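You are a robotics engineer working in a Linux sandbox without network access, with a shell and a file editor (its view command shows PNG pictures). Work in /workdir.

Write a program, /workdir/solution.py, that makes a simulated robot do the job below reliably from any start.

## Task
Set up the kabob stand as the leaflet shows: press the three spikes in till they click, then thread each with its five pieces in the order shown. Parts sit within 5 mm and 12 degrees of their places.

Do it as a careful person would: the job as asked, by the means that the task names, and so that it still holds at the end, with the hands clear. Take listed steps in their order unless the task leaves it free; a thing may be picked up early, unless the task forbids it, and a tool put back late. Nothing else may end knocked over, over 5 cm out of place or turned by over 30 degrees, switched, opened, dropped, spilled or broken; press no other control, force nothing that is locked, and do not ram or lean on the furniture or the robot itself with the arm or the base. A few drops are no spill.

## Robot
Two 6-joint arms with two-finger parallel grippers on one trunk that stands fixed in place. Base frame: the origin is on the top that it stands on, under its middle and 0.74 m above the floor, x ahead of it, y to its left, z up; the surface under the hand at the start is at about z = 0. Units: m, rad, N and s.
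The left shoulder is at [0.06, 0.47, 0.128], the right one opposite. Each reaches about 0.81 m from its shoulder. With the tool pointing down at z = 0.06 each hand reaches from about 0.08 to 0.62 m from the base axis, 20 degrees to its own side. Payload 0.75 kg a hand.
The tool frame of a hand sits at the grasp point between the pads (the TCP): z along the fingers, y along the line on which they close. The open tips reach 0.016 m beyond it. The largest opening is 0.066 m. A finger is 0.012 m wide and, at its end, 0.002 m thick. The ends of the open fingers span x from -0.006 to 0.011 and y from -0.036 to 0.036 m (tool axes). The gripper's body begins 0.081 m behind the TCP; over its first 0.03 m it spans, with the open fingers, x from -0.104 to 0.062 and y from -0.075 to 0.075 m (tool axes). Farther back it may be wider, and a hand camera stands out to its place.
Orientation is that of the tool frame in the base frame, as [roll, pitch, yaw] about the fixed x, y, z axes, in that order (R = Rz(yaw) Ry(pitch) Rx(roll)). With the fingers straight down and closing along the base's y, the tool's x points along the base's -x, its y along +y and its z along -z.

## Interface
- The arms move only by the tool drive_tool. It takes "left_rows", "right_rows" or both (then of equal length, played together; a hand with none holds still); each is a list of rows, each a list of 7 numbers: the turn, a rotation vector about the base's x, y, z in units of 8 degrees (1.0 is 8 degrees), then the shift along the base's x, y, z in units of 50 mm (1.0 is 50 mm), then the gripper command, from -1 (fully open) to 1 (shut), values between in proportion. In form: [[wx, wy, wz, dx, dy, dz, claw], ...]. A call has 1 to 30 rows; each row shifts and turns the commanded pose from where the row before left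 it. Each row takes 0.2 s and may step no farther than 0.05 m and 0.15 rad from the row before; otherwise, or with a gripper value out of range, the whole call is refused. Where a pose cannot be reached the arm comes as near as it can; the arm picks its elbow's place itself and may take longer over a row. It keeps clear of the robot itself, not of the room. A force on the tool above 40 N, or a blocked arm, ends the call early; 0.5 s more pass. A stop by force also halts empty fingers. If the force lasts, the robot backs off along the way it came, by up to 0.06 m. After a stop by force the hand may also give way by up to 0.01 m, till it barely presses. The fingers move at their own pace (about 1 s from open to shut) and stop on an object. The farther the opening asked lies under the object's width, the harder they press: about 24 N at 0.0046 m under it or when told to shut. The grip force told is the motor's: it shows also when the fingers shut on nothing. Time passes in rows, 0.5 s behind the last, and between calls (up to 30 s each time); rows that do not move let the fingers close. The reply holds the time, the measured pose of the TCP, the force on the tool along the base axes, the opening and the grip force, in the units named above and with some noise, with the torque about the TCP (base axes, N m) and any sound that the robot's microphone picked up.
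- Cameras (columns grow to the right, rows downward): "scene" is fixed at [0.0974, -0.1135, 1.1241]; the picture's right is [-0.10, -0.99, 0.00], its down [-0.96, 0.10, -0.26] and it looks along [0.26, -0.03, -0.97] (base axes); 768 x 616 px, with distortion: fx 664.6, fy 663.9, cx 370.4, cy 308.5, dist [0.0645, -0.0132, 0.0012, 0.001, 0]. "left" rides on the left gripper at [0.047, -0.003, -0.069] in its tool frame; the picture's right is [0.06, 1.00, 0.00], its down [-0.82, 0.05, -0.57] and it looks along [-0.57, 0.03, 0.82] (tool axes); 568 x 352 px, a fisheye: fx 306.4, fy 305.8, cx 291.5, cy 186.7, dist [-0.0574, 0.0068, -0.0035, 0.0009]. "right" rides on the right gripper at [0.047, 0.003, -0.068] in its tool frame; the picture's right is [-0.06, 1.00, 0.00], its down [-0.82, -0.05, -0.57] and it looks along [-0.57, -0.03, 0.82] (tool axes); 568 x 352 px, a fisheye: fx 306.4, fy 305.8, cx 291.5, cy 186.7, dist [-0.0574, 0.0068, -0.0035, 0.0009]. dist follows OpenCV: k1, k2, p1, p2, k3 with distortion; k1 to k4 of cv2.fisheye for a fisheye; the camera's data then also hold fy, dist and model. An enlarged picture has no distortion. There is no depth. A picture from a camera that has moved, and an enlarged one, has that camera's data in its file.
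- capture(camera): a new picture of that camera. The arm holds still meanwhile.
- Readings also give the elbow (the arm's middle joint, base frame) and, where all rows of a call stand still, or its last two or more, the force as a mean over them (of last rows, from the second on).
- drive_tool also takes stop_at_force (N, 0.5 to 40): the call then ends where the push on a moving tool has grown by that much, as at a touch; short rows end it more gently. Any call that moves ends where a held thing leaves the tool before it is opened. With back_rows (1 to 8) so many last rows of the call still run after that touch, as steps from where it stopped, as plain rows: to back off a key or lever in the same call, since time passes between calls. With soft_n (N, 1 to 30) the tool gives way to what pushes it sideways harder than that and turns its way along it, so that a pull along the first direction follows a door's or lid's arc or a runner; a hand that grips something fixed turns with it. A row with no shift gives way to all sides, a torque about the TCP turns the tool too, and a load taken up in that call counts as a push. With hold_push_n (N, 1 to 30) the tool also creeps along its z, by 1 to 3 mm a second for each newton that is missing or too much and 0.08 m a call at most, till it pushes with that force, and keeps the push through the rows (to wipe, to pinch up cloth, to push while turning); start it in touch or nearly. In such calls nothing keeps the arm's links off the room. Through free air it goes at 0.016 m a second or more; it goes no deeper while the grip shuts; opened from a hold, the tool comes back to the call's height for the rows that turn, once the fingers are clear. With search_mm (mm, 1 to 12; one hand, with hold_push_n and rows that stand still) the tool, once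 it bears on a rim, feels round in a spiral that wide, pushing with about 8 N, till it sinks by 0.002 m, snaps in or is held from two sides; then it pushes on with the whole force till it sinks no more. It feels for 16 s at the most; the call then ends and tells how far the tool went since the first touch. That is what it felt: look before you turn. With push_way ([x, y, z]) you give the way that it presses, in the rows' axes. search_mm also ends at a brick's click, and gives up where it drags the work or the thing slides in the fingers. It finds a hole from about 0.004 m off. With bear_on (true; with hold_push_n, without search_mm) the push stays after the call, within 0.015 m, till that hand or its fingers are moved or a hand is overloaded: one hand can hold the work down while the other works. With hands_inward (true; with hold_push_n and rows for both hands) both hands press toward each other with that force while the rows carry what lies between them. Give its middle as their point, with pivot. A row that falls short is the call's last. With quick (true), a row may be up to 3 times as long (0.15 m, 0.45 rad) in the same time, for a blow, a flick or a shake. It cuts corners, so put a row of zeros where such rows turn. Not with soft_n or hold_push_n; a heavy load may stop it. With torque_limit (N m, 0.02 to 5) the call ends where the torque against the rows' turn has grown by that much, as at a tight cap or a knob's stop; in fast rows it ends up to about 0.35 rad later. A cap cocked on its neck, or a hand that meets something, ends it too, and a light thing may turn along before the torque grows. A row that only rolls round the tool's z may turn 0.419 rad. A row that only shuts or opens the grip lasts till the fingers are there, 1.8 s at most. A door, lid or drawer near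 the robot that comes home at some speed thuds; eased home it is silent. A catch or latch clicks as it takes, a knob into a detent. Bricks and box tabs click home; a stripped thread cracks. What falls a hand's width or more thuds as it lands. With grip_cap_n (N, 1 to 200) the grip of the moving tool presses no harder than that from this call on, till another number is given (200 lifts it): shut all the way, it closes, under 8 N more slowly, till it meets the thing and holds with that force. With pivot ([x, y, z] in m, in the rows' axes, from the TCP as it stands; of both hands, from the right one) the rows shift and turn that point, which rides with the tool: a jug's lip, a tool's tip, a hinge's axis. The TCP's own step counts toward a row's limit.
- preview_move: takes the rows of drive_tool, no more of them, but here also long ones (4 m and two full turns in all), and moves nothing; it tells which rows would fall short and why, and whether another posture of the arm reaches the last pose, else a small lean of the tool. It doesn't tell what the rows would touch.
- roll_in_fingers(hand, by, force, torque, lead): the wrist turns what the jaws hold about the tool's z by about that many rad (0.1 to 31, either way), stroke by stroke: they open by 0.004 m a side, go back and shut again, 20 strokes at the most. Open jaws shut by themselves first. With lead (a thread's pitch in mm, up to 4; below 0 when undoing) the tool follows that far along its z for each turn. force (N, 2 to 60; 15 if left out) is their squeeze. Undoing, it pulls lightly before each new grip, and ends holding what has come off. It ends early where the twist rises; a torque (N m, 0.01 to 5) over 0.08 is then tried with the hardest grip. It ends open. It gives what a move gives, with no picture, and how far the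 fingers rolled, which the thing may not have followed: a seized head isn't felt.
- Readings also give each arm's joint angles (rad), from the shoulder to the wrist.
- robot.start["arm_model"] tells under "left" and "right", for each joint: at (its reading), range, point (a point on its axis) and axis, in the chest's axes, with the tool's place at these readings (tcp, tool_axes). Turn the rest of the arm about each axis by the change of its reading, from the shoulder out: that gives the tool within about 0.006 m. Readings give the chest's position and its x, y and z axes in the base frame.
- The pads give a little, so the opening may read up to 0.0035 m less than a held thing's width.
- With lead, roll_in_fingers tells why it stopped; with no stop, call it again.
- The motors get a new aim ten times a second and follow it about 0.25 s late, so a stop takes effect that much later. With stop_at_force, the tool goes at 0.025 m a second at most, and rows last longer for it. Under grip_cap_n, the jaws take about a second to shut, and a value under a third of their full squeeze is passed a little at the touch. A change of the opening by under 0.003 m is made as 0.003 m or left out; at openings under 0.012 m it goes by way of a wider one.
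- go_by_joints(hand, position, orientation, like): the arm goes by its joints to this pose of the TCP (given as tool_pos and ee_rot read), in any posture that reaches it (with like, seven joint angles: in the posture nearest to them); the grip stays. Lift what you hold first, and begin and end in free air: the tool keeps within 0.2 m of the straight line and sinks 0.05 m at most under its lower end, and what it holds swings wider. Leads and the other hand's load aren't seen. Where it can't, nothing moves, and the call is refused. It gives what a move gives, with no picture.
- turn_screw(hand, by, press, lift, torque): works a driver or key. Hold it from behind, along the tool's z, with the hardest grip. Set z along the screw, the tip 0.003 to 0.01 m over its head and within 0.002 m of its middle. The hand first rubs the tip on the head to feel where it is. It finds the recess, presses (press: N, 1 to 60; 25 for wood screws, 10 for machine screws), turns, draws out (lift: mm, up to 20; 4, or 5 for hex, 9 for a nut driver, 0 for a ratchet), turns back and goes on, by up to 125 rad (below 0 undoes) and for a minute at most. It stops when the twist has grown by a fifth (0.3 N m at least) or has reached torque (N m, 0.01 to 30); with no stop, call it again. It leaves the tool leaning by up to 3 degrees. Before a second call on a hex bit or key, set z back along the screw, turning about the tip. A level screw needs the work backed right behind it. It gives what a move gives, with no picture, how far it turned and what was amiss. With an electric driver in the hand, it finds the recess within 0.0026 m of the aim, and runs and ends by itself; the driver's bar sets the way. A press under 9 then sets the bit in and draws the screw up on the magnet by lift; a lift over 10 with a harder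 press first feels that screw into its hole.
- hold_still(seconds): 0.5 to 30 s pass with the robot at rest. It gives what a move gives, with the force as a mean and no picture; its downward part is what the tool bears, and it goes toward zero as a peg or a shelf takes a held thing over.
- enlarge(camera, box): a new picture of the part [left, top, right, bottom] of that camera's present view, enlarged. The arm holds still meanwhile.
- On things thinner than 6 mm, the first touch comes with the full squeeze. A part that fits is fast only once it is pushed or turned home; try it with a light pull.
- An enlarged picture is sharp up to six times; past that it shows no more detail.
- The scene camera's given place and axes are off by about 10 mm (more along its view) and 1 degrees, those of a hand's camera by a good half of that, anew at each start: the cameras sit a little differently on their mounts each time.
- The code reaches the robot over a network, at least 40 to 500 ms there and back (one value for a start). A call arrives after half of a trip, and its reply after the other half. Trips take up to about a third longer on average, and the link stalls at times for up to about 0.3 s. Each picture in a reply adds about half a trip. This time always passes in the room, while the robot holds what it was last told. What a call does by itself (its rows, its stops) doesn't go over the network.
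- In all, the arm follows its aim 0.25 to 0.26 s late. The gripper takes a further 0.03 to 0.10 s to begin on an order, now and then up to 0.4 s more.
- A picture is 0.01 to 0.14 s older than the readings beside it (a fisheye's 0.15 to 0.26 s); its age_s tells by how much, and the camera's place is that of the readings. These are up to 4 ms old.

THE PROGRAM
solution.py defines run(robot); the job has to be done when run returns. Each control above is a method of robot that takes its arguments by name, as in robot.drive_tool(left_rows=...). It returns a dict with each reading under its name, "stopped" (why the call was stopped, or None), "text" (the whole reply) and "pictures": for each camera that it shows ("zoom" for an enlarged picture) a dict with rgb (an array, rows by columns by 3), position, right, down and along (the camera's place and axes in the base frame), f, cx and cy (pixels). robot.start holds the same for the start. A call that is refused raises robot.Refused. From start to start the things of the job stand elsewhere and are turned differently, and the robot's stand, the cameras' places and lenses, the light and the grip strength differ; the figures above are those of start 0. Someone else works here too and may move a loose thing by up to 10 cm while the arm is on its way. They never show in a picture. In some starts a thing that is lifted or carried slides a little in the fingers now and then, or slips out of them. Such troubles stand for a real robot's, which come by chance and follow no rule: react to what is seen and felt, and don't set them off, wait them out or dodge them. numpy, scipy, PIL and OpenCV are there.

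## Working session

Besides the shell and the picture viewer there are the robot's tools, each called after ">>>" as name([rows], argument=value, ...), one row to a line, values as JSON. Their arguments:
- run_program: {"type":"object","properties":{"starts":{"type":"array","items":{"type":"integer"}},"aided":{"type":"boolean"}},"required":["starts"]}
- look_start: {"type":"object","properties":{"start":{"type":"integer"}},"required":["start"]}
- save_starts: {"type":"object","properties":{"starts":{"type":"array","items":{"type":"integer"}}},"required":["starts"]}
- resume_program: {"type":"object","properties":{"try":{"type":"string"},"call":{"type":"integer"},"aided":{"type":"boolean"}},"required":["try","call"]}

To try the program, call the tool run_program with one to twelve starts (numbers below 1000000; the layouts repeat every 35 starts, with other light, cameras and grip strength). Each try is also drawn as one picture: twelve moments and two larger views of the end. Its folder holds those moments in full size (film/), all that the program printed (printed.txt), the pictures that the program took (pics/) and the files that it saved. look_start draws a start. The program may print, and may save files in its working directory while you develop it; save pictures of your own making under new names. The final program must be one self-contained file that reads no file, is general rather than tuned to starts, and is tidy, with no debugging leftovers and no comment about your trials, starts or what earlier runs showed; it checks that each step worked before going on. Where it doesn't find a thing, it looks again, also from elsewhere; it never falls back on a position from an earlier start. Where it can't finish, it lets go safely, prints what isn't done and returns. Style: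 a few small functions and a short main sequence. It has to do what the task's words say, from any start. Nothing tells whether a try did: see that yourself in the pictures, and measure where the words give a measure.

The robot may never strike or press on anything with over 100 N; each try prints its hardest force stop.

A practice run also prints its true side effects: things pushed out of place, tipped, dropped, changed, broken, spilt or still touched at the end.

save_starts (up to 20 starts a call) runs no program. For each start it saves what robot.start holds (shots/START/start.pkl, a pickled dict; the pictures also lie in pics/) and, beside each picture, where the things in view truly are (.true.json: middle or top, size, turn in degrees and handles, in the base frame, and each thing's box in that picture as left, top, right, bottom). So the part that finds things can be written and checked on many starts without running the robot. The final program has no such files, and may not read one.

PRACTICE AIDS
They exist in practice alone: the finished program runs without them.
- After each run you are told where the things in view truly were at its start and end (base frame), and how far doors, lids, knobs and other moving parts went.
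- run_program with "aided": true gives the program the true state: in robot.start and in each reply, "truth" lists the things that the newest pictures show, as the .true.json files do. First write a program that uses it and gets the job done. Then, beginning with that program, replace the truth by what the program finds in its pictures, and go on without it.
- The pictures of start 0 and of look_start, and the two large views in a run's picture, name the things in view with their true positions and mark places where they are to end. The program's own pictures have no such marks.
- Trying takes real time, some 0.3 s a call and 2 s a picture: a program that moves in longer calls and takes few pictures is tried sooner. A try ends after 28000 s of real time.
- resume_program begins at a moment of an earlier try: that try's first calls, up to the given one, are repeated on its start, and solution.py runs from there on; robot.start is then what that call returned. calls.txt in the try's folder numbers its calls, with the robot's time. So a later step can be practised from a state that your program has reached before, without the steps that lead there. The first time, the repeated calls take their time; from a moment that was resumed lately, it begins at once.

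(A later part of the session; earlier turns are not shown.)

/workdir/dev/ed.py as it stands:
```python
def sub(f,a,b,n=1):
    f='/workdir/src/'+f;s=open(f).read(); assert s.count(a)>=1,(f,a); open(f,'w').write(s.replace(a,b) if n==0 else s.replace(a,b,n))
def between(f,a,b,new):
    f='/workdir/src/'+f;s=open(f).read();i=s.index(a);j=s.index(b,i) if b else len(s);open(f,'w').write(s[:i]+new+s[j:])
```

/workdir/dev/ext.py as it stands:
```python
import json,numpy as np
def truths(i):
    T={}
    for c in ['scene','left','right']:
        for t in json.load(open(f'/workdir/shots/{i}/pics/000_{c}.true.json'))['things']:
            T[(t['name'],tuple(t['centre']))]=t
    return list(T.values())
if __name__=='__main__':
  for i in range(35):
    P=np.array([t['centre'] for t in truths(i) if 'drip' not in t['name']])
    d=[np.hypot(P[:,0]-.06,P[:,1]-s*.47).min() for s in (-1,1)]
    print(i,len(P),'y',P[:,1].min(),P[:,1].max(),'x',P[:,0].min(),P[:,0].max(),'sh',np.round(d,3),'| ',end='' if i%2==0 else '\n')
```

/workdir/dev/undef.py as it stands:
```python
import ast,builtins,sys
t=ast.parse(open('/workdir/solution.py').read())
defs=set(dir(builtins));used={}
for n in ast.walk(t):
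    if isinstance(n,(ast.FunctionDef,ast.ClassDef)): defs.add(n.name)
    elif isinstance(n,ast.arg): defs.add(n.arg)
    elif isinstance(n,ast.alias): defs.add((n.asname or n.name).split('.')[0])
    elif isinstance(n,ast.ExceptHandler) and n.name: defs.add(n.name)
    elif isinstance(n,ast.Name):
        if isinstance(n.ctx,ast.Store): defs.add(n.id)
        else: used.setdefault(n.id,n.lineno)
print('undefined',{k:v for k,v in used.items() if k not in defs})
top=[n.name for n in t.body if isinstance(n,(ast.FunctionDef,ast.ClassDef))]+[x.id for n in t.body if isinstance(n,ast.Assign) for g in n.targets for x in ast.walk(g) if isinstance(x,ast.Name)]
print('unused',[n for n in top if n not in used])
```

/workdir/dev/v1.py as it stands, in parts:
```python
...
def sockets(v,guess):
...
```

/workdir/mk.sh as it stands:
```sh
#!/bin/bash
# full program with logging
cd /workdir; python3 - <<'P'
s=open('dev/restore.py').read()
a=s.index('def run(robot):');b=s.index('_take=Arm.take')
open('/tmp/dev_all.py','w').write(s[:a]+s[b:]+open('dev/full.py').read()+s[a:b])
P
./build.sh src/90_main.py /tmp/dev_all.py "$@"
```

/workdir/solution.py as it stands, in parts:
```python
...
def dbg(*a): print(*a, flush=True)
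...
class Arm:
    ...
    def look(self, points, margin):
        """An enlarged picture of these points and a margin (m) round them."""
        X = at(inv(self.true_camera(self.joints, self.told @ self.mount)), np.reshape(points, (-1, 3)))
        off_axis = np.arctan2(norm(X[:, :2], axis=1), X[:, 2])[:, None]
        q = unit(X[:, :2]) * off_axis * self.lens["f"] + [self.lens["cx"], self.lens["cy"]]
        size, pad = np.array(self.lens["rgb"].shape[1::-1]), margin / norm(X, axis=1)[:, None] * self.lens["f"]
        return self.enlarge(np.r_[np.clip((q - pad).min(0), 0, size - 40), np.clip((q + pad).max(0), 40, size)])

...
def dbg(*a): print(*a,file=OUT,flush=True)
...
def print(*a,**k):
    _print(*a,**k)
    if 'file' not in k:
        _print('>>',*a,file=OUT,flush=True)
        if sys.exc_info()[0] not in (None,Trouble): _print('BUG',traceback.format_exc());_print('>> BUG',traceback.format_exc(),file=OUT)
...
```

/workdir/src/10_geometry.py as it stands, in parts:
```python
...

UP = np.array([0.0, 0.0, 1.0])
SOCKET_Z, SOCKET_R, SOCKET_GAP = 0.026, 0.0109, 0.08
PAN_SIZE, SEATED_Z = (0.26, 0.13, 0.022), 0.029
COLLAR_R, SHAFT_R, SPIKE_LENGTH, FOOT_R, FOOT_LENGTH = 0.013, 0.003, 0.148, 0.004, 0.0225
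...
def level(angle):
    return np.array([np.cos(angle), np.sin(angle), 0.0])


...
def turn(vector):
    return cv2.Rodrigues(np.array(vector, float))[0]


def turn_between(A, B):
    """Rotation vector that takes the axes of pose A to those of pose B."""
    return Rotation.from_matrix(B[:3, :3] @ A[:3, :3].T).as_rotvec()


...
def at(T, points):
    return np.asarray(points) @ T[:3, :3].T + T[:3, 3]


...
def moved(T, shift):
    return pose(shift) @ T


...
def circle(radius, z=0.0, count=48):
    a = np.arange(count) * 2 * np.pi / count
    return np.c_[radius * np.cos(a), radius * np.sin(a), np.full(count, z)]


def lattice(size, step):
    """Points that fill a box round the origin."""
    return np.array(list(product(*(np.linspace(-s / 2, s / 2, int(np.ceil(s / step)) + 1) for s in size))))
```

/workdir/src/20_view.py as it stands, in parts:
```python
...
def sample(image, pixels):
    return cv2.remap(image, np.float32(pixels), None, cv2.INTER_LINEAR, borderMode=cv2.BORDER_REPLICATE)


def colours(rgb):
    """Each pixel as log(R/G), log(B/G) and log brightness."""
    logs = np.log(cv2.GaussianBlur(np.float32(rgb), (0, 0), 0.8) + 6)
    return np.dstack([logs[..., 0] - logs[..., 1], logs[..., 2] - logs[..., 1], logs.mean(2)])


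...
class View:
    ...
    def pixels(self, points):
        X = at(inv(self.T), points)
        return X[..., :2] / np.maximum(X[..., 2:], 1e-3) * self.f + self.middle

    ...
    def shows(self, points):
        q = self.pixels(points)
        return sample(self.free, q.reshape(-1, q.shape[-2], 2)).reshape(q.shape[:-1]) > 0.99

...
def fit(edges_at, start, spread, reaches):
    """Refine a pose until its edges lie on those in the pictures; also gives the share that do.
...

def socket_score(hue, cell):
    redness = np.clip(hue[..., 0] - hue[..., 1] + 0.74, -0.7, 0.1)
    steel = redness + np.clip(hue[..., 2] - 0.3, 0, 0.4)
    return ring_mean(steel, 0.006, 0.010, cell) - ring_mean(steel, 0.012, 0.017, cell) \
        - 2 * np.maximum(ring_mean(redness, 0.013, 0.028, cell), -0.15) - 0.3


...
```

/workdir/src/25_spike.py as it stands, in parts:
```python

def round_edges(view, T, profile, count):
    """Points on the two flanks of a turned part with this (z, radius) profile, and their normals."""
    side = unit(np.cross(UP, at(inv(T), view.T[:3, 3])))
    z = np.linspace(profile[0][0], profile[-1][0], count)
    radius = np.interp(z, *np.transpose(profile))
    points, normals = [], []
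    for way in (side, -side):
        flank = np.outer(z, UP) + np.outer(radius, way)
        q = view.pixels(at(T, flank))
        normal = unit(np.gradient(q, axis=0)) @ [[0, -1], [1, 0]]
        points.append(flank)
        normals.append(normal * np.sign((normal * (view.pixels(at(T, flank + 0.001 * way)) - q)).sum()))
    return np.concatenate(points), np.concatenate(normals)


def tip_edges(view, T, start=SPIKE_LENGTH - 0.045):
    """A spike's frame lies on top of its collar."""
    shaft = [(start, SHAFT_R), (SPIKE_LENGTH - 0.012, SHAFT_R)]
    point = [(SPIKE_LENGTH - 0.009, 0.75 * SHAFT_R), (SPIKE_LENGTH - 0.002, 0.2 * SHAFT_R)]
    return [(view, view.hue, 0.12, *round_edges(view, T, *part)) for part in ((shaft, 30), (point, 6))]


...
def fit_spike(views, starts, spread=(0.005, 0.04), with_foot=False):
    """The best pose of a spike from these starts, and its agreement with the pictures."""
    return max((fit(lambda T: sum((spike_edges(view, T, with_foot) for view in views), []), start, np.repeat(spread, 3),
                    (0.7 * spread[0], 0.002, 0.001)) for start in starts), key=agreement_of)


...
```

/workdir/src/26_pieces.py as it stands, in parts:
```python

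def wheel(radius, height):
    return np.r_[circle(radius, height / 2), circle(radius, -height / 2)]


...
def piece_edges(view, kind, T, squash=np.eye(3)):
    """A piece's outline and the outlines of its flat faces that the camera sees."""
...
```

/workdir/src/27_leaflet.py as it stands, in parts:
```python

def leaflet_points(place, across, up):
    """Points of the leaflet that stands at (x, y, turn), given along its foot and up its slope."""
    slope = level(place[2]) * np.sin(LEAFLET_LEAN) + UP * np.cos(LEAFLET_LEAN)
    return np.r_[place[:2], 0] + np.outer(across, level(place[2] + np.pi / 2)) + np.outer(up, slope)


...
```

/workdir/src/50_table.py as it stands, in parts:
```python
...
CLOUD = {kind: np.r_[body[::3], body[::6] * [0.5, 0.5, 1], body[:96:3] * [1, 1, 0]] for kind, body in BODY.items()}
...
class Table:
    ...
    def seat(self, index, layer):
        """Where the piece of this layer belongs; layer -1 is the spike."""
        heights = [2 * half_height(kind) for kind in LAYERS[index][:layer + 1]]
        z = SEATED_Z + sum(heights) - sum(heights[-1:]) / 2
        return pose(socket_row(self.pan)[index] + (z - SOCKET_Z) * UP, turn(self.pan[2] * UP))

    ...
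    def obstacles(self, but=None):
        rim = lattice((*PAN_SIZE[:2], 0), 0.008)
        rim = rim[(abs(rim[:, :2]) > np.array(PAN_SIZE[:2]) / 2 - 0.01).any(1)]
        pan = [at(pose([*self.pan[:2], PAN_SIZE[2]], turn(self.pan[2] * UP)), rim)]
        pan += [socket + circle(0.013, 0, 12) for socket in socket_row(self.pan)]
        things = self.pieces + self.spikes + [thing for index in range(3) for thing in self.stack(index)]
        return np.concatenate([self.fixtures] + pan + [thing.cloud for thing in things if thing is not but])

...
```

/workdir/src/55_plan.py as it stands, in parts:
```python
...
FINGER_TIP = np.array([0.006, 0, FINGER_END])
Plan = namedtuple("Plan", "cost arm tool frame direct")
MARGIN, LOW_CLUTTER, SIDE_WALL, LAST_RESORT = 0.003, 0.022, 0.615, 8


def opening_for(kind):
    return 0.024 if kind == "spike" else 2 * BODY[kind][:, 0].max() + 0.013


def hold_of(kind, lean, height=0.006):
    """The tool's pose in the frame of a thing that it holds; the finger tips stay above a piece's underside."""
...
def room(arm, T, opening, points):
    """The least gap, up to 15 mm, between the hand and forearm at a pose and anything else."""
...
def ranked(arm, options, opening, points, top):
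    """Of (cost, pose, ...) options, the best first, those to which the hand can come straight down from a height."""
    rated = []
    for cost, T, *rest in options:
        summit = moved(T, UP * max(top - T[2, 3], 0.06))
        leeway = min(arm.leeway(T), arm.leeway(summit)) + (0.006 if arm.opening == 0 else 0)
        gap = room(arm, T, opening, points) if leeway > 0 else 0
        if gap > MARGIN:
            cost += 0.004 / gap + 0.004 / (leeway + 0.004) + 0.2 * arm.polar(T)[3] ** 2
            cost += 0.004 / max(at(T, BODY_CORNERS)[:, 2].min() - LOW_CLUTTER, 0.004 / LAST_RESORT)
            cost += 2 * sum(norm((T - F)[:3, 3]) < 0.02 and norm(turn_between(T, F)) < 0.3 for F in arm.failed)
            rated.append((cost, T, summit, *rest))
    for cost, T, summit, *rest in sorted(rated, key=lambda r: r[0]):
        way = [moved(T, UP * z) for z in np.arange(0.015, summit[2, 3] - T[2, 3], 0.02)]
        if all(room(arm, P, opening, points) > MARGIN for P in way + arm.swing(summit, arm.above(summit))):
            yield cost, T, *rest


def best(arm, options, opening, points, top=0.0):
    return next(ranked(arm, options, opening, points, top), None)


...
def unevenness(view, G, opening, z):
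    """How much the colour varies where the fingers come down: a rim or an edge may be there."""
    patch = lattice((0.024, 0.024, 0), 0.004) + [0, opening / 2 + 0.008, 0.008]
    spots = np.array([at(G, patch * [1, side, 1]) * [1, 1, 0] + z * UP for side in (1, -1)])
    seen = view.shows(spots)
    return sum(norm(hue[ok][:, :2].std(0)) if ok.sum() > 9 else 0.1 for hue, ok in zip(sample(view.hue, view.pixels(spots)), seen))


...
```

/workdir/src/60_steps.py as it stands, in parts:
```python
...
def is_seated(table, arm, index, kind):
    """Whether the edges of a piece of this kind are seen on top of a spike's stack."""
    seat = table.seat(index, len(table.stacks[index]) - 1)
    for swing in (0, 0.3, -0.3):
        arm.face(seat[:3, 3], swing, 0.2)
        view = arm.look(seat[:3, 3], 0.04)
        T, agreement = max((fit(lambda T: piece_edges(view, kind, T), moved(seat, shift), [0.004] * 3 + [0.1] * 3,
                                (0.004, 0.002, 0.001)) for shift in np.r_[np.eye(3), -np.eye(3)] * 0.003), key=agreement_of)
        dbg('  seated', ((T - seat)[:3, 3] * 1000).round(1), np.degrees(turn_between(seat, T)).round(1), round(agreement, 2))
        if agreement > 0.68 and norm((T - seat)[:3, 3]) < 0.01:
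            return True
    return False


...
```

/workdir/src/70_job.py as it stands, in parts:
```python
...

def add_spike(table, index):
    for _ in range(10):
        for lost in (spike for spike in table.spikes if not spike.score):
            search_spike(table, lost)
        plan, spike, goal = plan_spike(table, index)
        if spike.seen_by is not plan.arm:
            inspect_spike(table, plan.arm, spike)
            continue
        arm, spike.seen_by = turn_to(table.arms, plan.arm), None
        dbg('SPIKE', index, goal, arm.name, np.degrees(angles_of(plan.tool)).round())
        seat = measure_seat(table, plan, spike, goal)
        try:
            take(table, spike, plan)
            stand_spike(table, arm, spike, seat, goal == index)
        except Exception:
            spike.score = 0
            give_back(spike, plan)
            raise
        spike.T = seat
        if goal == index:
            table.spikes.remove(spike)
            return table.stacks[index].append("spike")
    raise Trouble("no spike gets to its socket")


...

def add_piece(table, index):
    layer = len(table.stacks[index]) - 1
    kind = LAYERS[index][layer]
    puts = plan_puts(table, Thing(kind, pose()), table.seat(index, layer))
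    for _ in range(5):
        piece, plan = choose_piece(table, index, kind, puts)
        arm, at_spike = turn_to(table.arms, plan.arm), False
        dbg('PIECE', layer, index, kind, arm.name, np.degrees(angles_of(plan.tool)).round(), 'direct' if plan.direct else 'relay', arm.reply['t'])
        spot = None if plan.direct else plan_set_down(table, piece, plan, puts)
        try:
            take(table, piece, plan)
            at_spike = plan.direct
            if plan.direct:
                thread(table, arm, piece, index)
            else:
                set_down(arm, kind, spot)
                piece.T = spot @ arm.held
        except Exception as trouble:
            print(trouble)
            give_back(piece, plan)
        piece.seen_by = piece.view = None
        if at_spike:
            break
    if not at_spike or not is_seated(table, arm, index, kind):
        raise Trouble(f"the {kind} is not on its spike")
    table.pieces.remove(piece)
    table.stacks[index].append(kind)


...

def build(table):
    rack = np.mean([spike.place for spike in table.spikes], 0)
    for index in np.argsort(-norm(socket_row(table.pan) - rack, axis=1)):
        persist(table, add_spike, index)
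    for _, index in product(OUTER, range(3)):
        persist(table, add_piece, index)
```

```bash
cd /workdir && python3 - <<'P'
import sys; sys.path.insert(0,'dev')
from ed import *
sub('55_plan.py','''            cost += 2 * sum(norm''','''            cost += 400 * max(FOOT_ROOM - norm((at(T, [0, 0, -0.08]) - arm.shoulder)[:2]), 0)
            cost += 2 * sum(norm''')
sub('55_plan.py','''MARGIN, LOW_CLUTTER, SIDE_WALL, LAST_RESORT = 0.003, 0.022, 0.615, 8
''','''MARGIN, LOW_CLUTTER, SIDE_WALL, LAST_RESORT = 0.003, 0.022, 0.615, 8
FOOT_ROOM = 0.189  # the robot keeps a hand's body about this far from its own arm's foot
''')
P
./mk.sh; (timeout 560 python3 dev/sweep.py $(seq 0 17) > /tmp/sw1.txt 2>&1 & timeout 560 python3 dev/sweep.py $(seq 18 34) > /tmp/sw2.txt 2>&1; wait); cat /tmp/sw1.txt /tmp/sw2.txt | sed 's/np.float64//g' | cut -c1-330
```

```text
0
1
2
3 tomato[ 0.144 -0.336]:('D', (5.7))
4 tomato[ 0.218 -0.451]:('D', (5.8))
5
6
7
8
9
10
11
12 onion[ 0.154 -0.344]:('D', (6.8))
13
14
15
16
17
18 tomato[ 0.105 -0.343]:('R', (6.0))
19
20
21
22
23
24
25
26
27 tomato[ 0.216 -0.466]:('D', (7.0))
28
29
30
31
32
33
34
```

```bash
cd /workdir && cat > final.sh <<'P'
#!/bin/bash
cd /workdir; cat src/00_head.txt src/[1-9][0-9]_*.py | grep -v '^ *dbg(' > solution.py; python3 -m py_compile solution.py
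P
chmod +x final.sh; cat > src/00_head.txt <<'P'
"""Sets up the kabob stand: presses three spikes into the drip pan, then threads five pieces onto each.

The hand cameras find everything, and both arms are first calibrated on the pan's sockets. Each grip is checked in the
hand, each spike by its click and each threaded piece by a look. After a mishap the whole table is looked over again.
Poses are 4 x 4 matrices in the base frame unless said otherwise. The main sequence is at the end of the file.
"""
P
./final.sh; wc -l solution.py; grep -v '^ *dbg(' /dev/null; awk 'length>120 && !/^ *dbg\(/ {print FILENAME":"FNR": "length}' src/[1-9]*.py | wc -l;  awk 'length>120 && !/^ *dbg\(/ {print FILENAME":"FNR":"$0}' src/[1-9]*.py; python3 dev/undef.py; python3 -m pyflakes solution.py 2>&1 | head; python3 -m pycodestyle --version
```

```text
1645 solution.py
27
src/20_view.py:168:    rack = np.float32(np.exp(-(((hue[..., :2] - [-0.13, -0.04]) / [0.08, 0.13]) ** 2).sum(-1) / 2) * (hue[..., 2] > -0.5))
src/20_view.py:217:    """The middle of a socket's top, and the agreement. Where glare bleaches the pan, the socket's wall stands out instead."""
src/25_spike.py:42:    return fit_spike([view], [moved(T, view.T[:3, :3] @ shift) for shift in lattice((2 * search, 2 * search, 0), 0.005)])
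src/25_spike.py:68:    """How far a standing spike's tip lies from where it was expected, and the agreement. Of like fits the nearer counts."""
src/25_spike.py:70:                [0.005, 0.005, 0.003] + [0.002] * 3, (0.003, 0.002, 0.001)) for shift in lattice((0.02, 0.02, 0), 0.004)]
src/26_pieces.py:15:# per kind: typical colours (see colours()) relative to the worktop, each with its spread; pale ones bleach in bright light
src/27_leaflet.py:13:    borders = [(np.r_[s * (half - 0.02), [half + d] * 9, [-half - d] * 9], np.r_[[-d] * 9, up, up]) for d in (-0.006, 0.008)]
src/50_table.py:5:OUTER, MIDDLE = ("zucchini", "meatball", "onion", "paneer", "tomato"), ("onion", "paneer", "tomato", "zucchini", "meatball")
src/50_table.py:9:CLOUD["spike"] = np.concatenate([circle(COLLAR_R, 0, 12)] + [circle(SHAFT_R, z, 4) for z in np.linspace(0, SPIKE_LENGTH, 19)])
src/50_table.py:64:        return [hole for hole in holes if all(norm(hole - other.place) > 0.03 for other in self.spikes if other is not spike)]
src/55_plan.py:80:    return sum(norm(hue[ok][:, :2].std(0)) if ok.sum() > 9 else 0.1 for hue, ok in zip(sample(view.hue, view.pixels(spots)), seen))
src/55_plan.py:104:    return best(arm, options, opening_for(thing.kind), table.obstacles(thing), SEATED_Z + SPIKE_LENGTH + (0.03 if thing.kind == "spike" else 0.055))
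src/55_plan.py:113:            found.append((put[0] + 20 * height + abs(lean - (0.8 if spike else 0.48)), arm, hold_of(thing.kind, lean, height)))
src/55_plan.py:142:            options.append((0.05 / gap + 3 * abs(spot[1] - table.pan[1]), moved(T, -UP * at(T @ H, CLOUD[piece.kind])[:, 2].min())))
src/60_steps.py:12:    """The pose of a spike at the fingers. Once gripped, it slides along its shaft rather than swings or shifts across."""
src/60_steps.py:18:    return max(found, key=lambda f: f[1] - 1.2 * norm(turn_between(T, f[0])) - norm(at(inv(T), f[0][:3, 3]) * [30, 30, 3]))
src/60_steps.py:47:    """A ball's outline does not tell its lie: turn it, chiefly about the line between the pads, to where its hole shows."""
src/60_steps.py:49:    attitudes = np.array([turn(vector) @ H[:3, :3] for vector in turns[:, :2] @ [np.cross(between_pads, H[:3, 2]), between_pads]])
src/60_steps.py:121:    found = sorted((fit_spike(views, [T], (0.008, 0.1)) for T in guesses), key=lambda f: norm((f[0] - last)[:2, 3]) - f[1])
src/60_steps.py:159:                                (0.004, 0.002, 0.001)) for shift in np.r_[np.eye(3), -np.eye(3)] * 0.003), key=agreement_of)
src/60_steps.py:211:            table.fixtures = np.r_[table.fixtures, at(arm.tool, FINGER_TIP + np.outer([-1, 1], [0, arm.opening / 2 + 0.002, 0]))]
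src/60_steps.py:261:    """Look at a socket with the empty hand, in the posture in which that is to bring the spike; gives the spike's seat."""
src/60_steps.py:281:    """Press the held spike down, giving way to what pushes the hand sideways, then take the push back; true if it clicked."""
src/60_steps.py:297:    """Stand the held spike in a socket and, if it is to stay, press it home; each further go comes from another side."""
src/60_steps.py:318:    over = moved(over, -0.09 * max(lean - 0.5, 0) * level(heading))  # else a leaning hand has the tip at the picture's edge
src/60_steps.py:352:            rest = next(z for z in np.arange(0, 0.2, 0.005) if z > 0.06 or room(arm, moved(bottom, z * UP), opening, others) > 0.002)
src/70_job.py:43:    """A closely seen piece for a spike, and the plan to take it. Pieces go to the spikes in their order across the table."""
undefined {}
unused ['run']
python3.13: No module named pyflakes
python3.13: No module named pycodestyle
```

```bash
cd /workdir && cat dev/leaf.py | head -30; ls shots/3 shots/3/pics
```

```text
import pickle,cv2,numpy as np
ref=cv2.imread('runs/004_start0/pics/003_zoom.png')
src=np.float32([[14,131],[746,71],[691,500],[89,550]]);W,H=420,300
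H0=cv2.getPerspectiveTransform(src,np.float32([[0,0],[W,0],[W,H],[0,H]]))
ref=cv2.warpPerspective(ref,H0,(W,H))
sift=cv2.SIFT_create()
k0,d0=sift.detectAndCompute(ref,None)
out=[]
for i in range(35):
    im=pickle.load(open(f'shots/{i}/start.pkl','rb'))['pictures']['scene']['rgb'][:,:,::-1]
    im=cv2.resize(im,None,fx=2,fy=2,interpolation=cv2.INTER_CUBIC)
    k,d=sift.detectAndCompute(im,None)
    m=[a for a,b in cv2.BFMatcher().knnMatch(d0,d,k=2) if a.distance<.8*b.distance]
    Hh,_=cv2.findHomography(np.float32([k[a.trainIdx].pt for a in m]),np.float32([k0[a.queryIdx].pt for a in m]),cv2.RANSAC,3)
    w=cv2.warpPerspective(im,Hh,(W,H))[105:300,0:420]
    w=cv2.resize(w,None,fx=.75,fy=.75,interpolation=cv2.INTER_AREA)
    cv2.putText(w,str(i),(20,20),0,.6,(255,0,0),2);out.append(w)
cv2.imwrite('dev/a.png',np.vstack([np.hstack(out[i:i+5]) for i in range(0,35,5)]))
shots/3:
pics
start.pkl

shots/3/pics:
000_left.json
000_left.png
000_left.true.json
000_right.json
000_right.png
000_right.true.json
000_scene.json
000_scene.png
000_scene.true.json
```

```bash
cd /workdir && cp -r src src_043 && python3 - <<'P'
import sys; sys.path.insert(0,'dev')
from ed import *
sub('10_geometry.py','''UP = np.array([0.0, 0.0, 1.0])
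SOCKET_Z''','''UP = np.array([0.0, 0.0, 1.0])
# sizes (m) of the stand's parts, the hand, the leaflet and the arm
SOCKET_Z''')
sub('20_view.py','''    rack = np.float32(np.exp(-(((hue[..., :2] - [-0.13, -0.04]) / [0.08, 0.13]) ** 2).sum(-1) / 2) * (hue[..., 2] > -0.5))
''','''    """How much each place of a top view looks like a grey collar on the rack."""
    off_rack = (((hue[..., :2] - [-0.13, -0.04]) / [0.08, 0.13]) ** 2).sum(-1)
    rack = np.float32(np.exp(-off_rack / 2) * (hue[..., 2] > -0.5))
''')
sub('20_view.py','''def socket_score(hue, cell):
''','''def socket_score(hue, cell):
    """How much each place of a top view looks like a steel ring in the blue pan."""
''')
sub('20_view.py','''"""The middle of a socket's top, and the agreement. Where glare bleaches the pan, the socket's wall stands out instead."""''','''"""The middle of a socket's top, and the agreement. In glare its wall stands out rather than its rim."""''')
sub('25_spike.py','''    return fit_spike([view], [moved(T, view.T[:3, :3] @ shift) for shift in lattice((2 * search, 2 * search, 0), 0.005)])
''','''    shifts = lattice((2 * search, 2 * search, 0), 0.005)
    return fit_spike([view], [moved(T, view.T[:3, :3] @ shift) for shift in shifts])
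''')
sub('25_spike.py','''"""How far a standing spike's tip lies from where it was expected, and the agreement. Of like fits the nearer counts."""
    fits = [fit(lambda T: sum((tip_edges(view, T) for view in views), []), moved(T, shift),
                [0.005, 0.005, 0.003] + [0.002] * 3, (0.003, 0.002, 0.001)) for shift in lattice((0.02, 0.02, 0), 0.004)]
''','''"""How far a standing spike's tip lies from where it was expected, and the agreement."""
    fits = [fit(lambda T: sum((tip_edges(view, T) for view in views), []), moved(T, shift),
                [0.005, 0.005, 0.003] + [0.002] * 3, (0.003, 0.002, 0.001))
            for shift in lattice((0.02, 0.02, 0), 0.004)]
''')
sub('26_pieces.py','''# per kind: typical colours (see colours()) relative to the worktop, each with its spread; pale ones bleach in bright light''','''# per kind: typical colours (see colours()) relative to the worktop, each with its spread; bright light bleaches some''')
sub('27_leaflet.py','''    borders = [(np.r_[s * (half - 0.02), [half + d] * 9, [-half - d] * 9], np.r_[[-d] * 9, up, up]) for d in (-0.006, 0.008)]
''','''    borders = [(np.r_[s * (half - 0.02), [half + d] * 9, [-half - d] * 9], np.r_[[-d] * 9, up, up])
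               for d in (-0.006, 0.008)]
''')
sub('50_table.py','''OUTER, MIDDLE = ("zucchini", "meatball", "onion", "paneer", "tomato"), ("onion", "paneer", "tomato", "zucchini", "meatball")
''','''OUTER = ("zucchini", "meatball", "onion", "paneer", "tomato")
MIDDLE = ("onion", "paneer", "tomato", "zucchini", "meatball")
''')
sub('50_table.py','''np.concatenate([circle(COLLAR_R, 0, 12)] + [circle(SHAFT_R, z, 4) for z in np.linspace(0, SPIKE_LENGTH, 19)])''','''np.concatenate([circle(COLLAR_R, 0, 12)]
                                + [circle(SHAFT_R, z, 4) for z in np.linspace(0, SPIKE_LENGTH, 19)])''')
sub('50_table.py','''        return [hole for hole in holes if all(norm(hole - other.place) > 0.03 for other in self.spikes if other is not spike)]
''','''        others = [other.place for other in self.spikes if other is not spike]
        return [hole for hole in holes if all(norm(hole - place) > 0.03 for place in others)]
''')
sub('55_plan.py','''    seen = view.shows(spots)
    return sum(norm(hue[ok][:, :2].std(0)) if ok.sum() > 9 else 0.1 for hue, ok in zip(sample(view.hue, view.pixels(spots)), seen))
''','''    hues, seen = sample(view.hue, view.pixels(spots)), view.shows(spots)
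    return sum(norm(hue[ok][:, :2].std(0)) if ok.sum() > 9 else 0.1 for hue, ok in zip(hues, seen))
''')
sub('55_plan.py','''    return best(arm, options, opening_for(thing.kind), table.obstacles(thing), SEATED_Z + SPIKE_LENGTH + (0.03 if thing.kind == "spike" else 0.055))
''','''    top = SEATED_Z + SPIKE_LENGTH + (0.03 if thing.kind == "spike" else 0.055)
    return best(arm, options, opening_for(thing.kind), table.obstacles(thing), top)
''')
sub('55_plan.py','''            found.append((put[0] + 20 * height + abs(lean - (0.8 if spike else 0.48)), arm, hold_of(thing.kind, lean, height)))
''','''            cost = put[0] + 20 * height + abs(lean - (0.8 if spike else 0.48))
            found.append((cost, arm, hold_of(thing.kind, lean, height)))
''')
sub('55_plan.py','''            options.append((0.05 / gap + 3 * abs(spot[1] - table.pan[1]), moved(T, -UP * at(T @ H, CLOUD[piece.kind])[:, 2].min())))
''','''            T = moved(T, -UP * at(T @ H, CLOUD[piece.kind])[:, 2].min())
            options.append((0.05 / gap + 3 * abs(spot[1] - table.pan[1]), T))
''')
sub('60_steps.py','''"""The pose of a spike at the fingers. Once gripped, it slides along its shaft rather than swings or shifts across."""''','''"""The pose of a spike at the fingers. Once gripped, it slides along its shaft rather than swings or shifts."""''')
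sub('60_steps.py','''    return max(found, key=lambda f: f[1] - 1.2 * norm(turn_between(T, f[0])) - norm(at(inv(T), f[0][:3, 3]) * [30, 30, 3]))
''','''
    def merit(fitted):
        P, agreement = fitted
        return agreement - 1.2 * norm(turn_between(T, P)) - norm(at(inv(T), P[:3, 3]) * [30, 30, 3])

    return max(found, key=merit)
''')
sub('60_steps.py','''"""A ball's outline does not tell its lie: turn it, chiefly about the line between the pads, to where its hole shows."""''','''"""A ball's outline does not tell its lie: turn it, chiefly about the line between the pads, to its hole."""''')
sub('60_steps.py','''    attitudes = np.array([turn(vector) @ H[:3, :3] for vector in turns[:, :2] @ [np.cross(between_pads, H[:3, 2]), between_pads]])
''','''    vectors = turns[:, :2] @ [np.cross(between_pads, H[:3, 2]), between_pads]
    attitudes = np.array([turn(vector) @ H[:3, :3] for vector in vectors])
''')
sub('60_steps.py','''    found = sorted((fit_spike(views, [T], (0.008, 0.1)) for T in guesses), key=lambda f: norm((f[0] - last)[:2, 3]) - f[1])
''','''    found = [fit_spike(views, [T], (0.008, 0.1)) for T in guesses]
    found.sort(key=lambda f: norm((f[0] - last)[:2, 3]) - f[1])
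''')
sub('60_steps.py','''        T, agreement = max((fit(lambda T: piece_edges(view, kind, T), moved(seat, shift), [0.004] * 3 + [0.1] * 3,
                                (0.004, 0.002, 0.001)) for shift in np.r_[np.eye(3), -np.eye(3)] * 0.003), key=agreement_of)
''','''        fits = [fit(lambda T: piece_edges(view, kind, T), moved(seat, shift), [0.004] * 3 + [0.1] * 3,
                    (0.004, 0.002, 0.001)) for shift in np.r_[np.eye(3), -np.eye(3)] * 0.003]
        T, agreement = max(fits, key=agreement_of)
''')
sub('60_steps.py','''            table.fixtures = np.r_[table.fixtures, at(arm.tool, FINGER_TIP + np.outer([-1, 1], [0, arm.opening / 2 + 0.002, 0]))]
''','''            tips = FINGER_TIP + np.outer([-1, 1], [0, arm.opening / 2 + 0.002, 0])
            table.fixtures = np.r_[table.fixtures, at(arm.tool, tips)]
''')
sub('60_steps.py','''"""Look at a socket with the empty hand, in the posture in which that is to bring the spike; gives the spike's seat."""''','''"""Look at a socket with the empty hand, in the posture in which that is to bring the spike; gives the seat."""''')
sub('60_steps.py','''"""Press the held spike down, giving way to what pushes the hand sideways, then take the push back; true if it clicked."""''','''"""Press the held spike down, giving way sideways, then take the push back; true if it clicked."""''')
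sub('60_steps.py','''"""Stand the held spike in a socket and, if it is to stay, press it home; each further go comes from another side."""''','''"""Stand the held spike in a socket and, if it is to stay, press it home; a further go comes from another side."""''')
sub('60_steps.py','''    over = moved(over, -0.09 * max(lean - 0.5, 0) * level(heading))  # else a leaning hand has the tip at the picture's edge
''','''    over = moved(over, -0.09 * max(lean - 0.5, 0) * level(heading))  # keeps the tip in a leaning hand's picture
''')
sub('60_steps.py','''            rest = next(z for z in np.arange(0, 0.2, 0.005) if z > 0.06 or room(arm, moved(bottom, z * UP), opening, others) > 0.002)
''','''            rest = next(z for z in np.arange(0, 0.2, 0.005)
                        if z > 0.06 or room(arm, moved(bottom, z * UP), opening, others) > 0.002)
''')
sub('70_job.py','''"""A closely seen piece for a spike, and the plan to take it. Pieces go to the spikes in their order across the table."""''','''"""A closely seen piece for a spike, and the plan to take it. Pieces go to the spikes in their order across."""''')
sub('70_job.py','''def add_spike(table, index):
''','''def add_spike(table, index):
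    """Bring a spike to a socket, if need be by way of another one, and press it home."""
''')
sub('70_job.py','''def add_piece(table, index):
''','''def add_piece(table, index):
    """Thread the next piece onto a spike; one that lies badly for that is first set down elsewhere."""
''')
sub('70_job.py','''def build(table):
''','''def build(table):
    """First the three spikes, beginning farthest from the rack; then the pieces, layer by layer."""
''')
sub('25_spike.py','''

def round_edges''','''

# ---------------------------------------------------------------- seeing spikes

def round_edges''')
sub('26_pieces.py','''

def wheel''','''

# ---------------------------------------------------------------- seeing pieces

def wheel''')
sub('27_leaflet.py','''

def leaflet_points''','''

# ---------------------------------------------------------------- seeing the leaflet

def leaflet_points''')
P
./final.sh; awk 'length>120' solution.py; python3 - <<'P'
import re
s=open('/workdir/solution.py').read()
for m in re.finditer(r'\n{4,}',s): print('blank run at',s[:m.start()].count('\n')+1, repr(s[m.end():m.end()+70]))
for m in re.finditer(r'[^\n]\n(\n?)(def |class |# -----)',s): 
    prev=s[:m.start()+1].split('\n')[-1]
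    if not prev.startswith('# ----'): print('few blanks', s[:m.start()].count('\n')+1)
P
python3 dev/undef.py; grep -n "#" solution.py | grep -v -- "-----" | cut -c1-170
```

```text
blank run at 404 '# ---------------------------------------------------------------- see'
blank run at 551 '# ---------------------------------------------------------------- the'
undefined {}
unused ['run']
18:# sizes (m) of the stand's parts, the hand, the leaflet and the arm
422:SQUASH = 0.87  # share of its width that a meatball keeps in the grip
423:# per kind: typical colours (see colours()) relative to the worktop, each with its spread; bright light bleaches some
569:        self.errors = np.zeros(12)  # six joint offsets, then the camera's shift and turn on its mount
570:        self.offset = np.zeros(3)  # makes both arms agree on where the pan is
571:        self.touch = None  # the height at which the last way down met something
572:        self.failed = []  # tool poses at which a step went wrong
573:        self.held = None  # the pose, in the tool's axes, of what was gripped last
606:        self.take(self.robot.hold_still(seconds=0.5))  # a picture is older than the readings beside it
778:# per view: swing round the shoulder, distance drawn back, height, turn about the line of sight
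852:LAYERS = (OUTER, MIDDLE, OUTER)  # per spike from the bottom up, as on the leaflet
857:# per view: direction inward from the shoulder, distance from it, lean of the hand
860:SURVEY_SHIFTS = (0.0, 0.2, -0.1, 0.3, 0.1)  # each further look round is from other places
993:# one half of the hand as boxes in tool axes (x, y, z from; x, y, z to); a finger's y counts from its pad
1002:FOOT_ROOM = 0.189  # the robot keeps a hand's body about this far from its own arm's foot
1482:    over = moved(over, -0.09 * max(lean - 0.5, 0) * level(heading))  # keeps the tip in a leaning hand's picture
1521:        if agreement > 0.75:  # the tip may have rolled the piece over in the fingers
```

```bash
cd /workdir && cat > final.sh <<'P'
#!/bin/bash
cd /workdir; cat src/00_head.txt src/[1-9][0-9]_*.py | grep -v '^ *dbg(' | python3 -c "import sys,re;sys.stdout.write(re.sub(r'\n{4,}','\n\n\n',sys.stdin.read()))" > solution.py; python3 -m py_compile solution.py
P
./final.sh; grep -c "dbg\|pickle\|open(" solution.py; head -32 solution.py; timeout 300 python3 dev/sweep.py 3 12; md5sum solution.py; cp solution.py solution_final1.py
```

```text
0
"""Sets up the kabob stand: presses three spikes into the drip pan, then threads five pieces onto each.

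The hand cameras find everything, and both arms are first calibrated on the pan's sockets. Each grip is checked in the
hand, each spike by its click and each threaded piece by a look. After a mishap the whole table is looked over again.
Poses are 4 x 4 matrices in the base frame unless said otherwise. The main sequence is at the end of the file.
"""
from collections import namedtuple
from copy import copy
from itertools import islice, product

import cv2
import numpy as np
from numpy.linalg import inv, norm
from scipy.optimize import least_squares
from scipy.spatial.transform import Rotation

UP = np.array([0.0, 0.0, 1.0])
# sizes (m) of the stand's parts, the hand, the leaflet and the arm
SOCKET_Z, SOCKET_R, SOCKET_GAP = 0.026, 0.0109, 0.08
PAN_SIZE, SEATED_Z = (0.26, 0.13, 0.022), 0.029
COLLAR_R, SHAFT_R, SPIKE_LENGTH, FOOT_R, FOOT_LENGTH = 0.013, 0.003, 0.148, 0.004, 0.0225
RACK_GAP, RACK_Z = 0.07, 0.036
OPEN, FINGER_END, HAND_LENGTH = 0.066, 0.016, 0.2
LEAFLET_SIZE, LEAFLET_LEAN = (0.43, 0.31), 0.49
LINK, REACH, TRAVEL_X, TRAVEL_Z = 0.303, 0.595, 0.55, 0.245


class Trouble(Exception):
    """A step did not work."""


# ---------------------------------------------------------------- geometry
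3 tomato[ 0.144 -0.336]:('D', np.float64(5.7))
12 onion[ 0.154 -0.344]:('D', np.float64(6.8))
64480cfb6ecf03f5a8948cfe2abed471  solution.py
```

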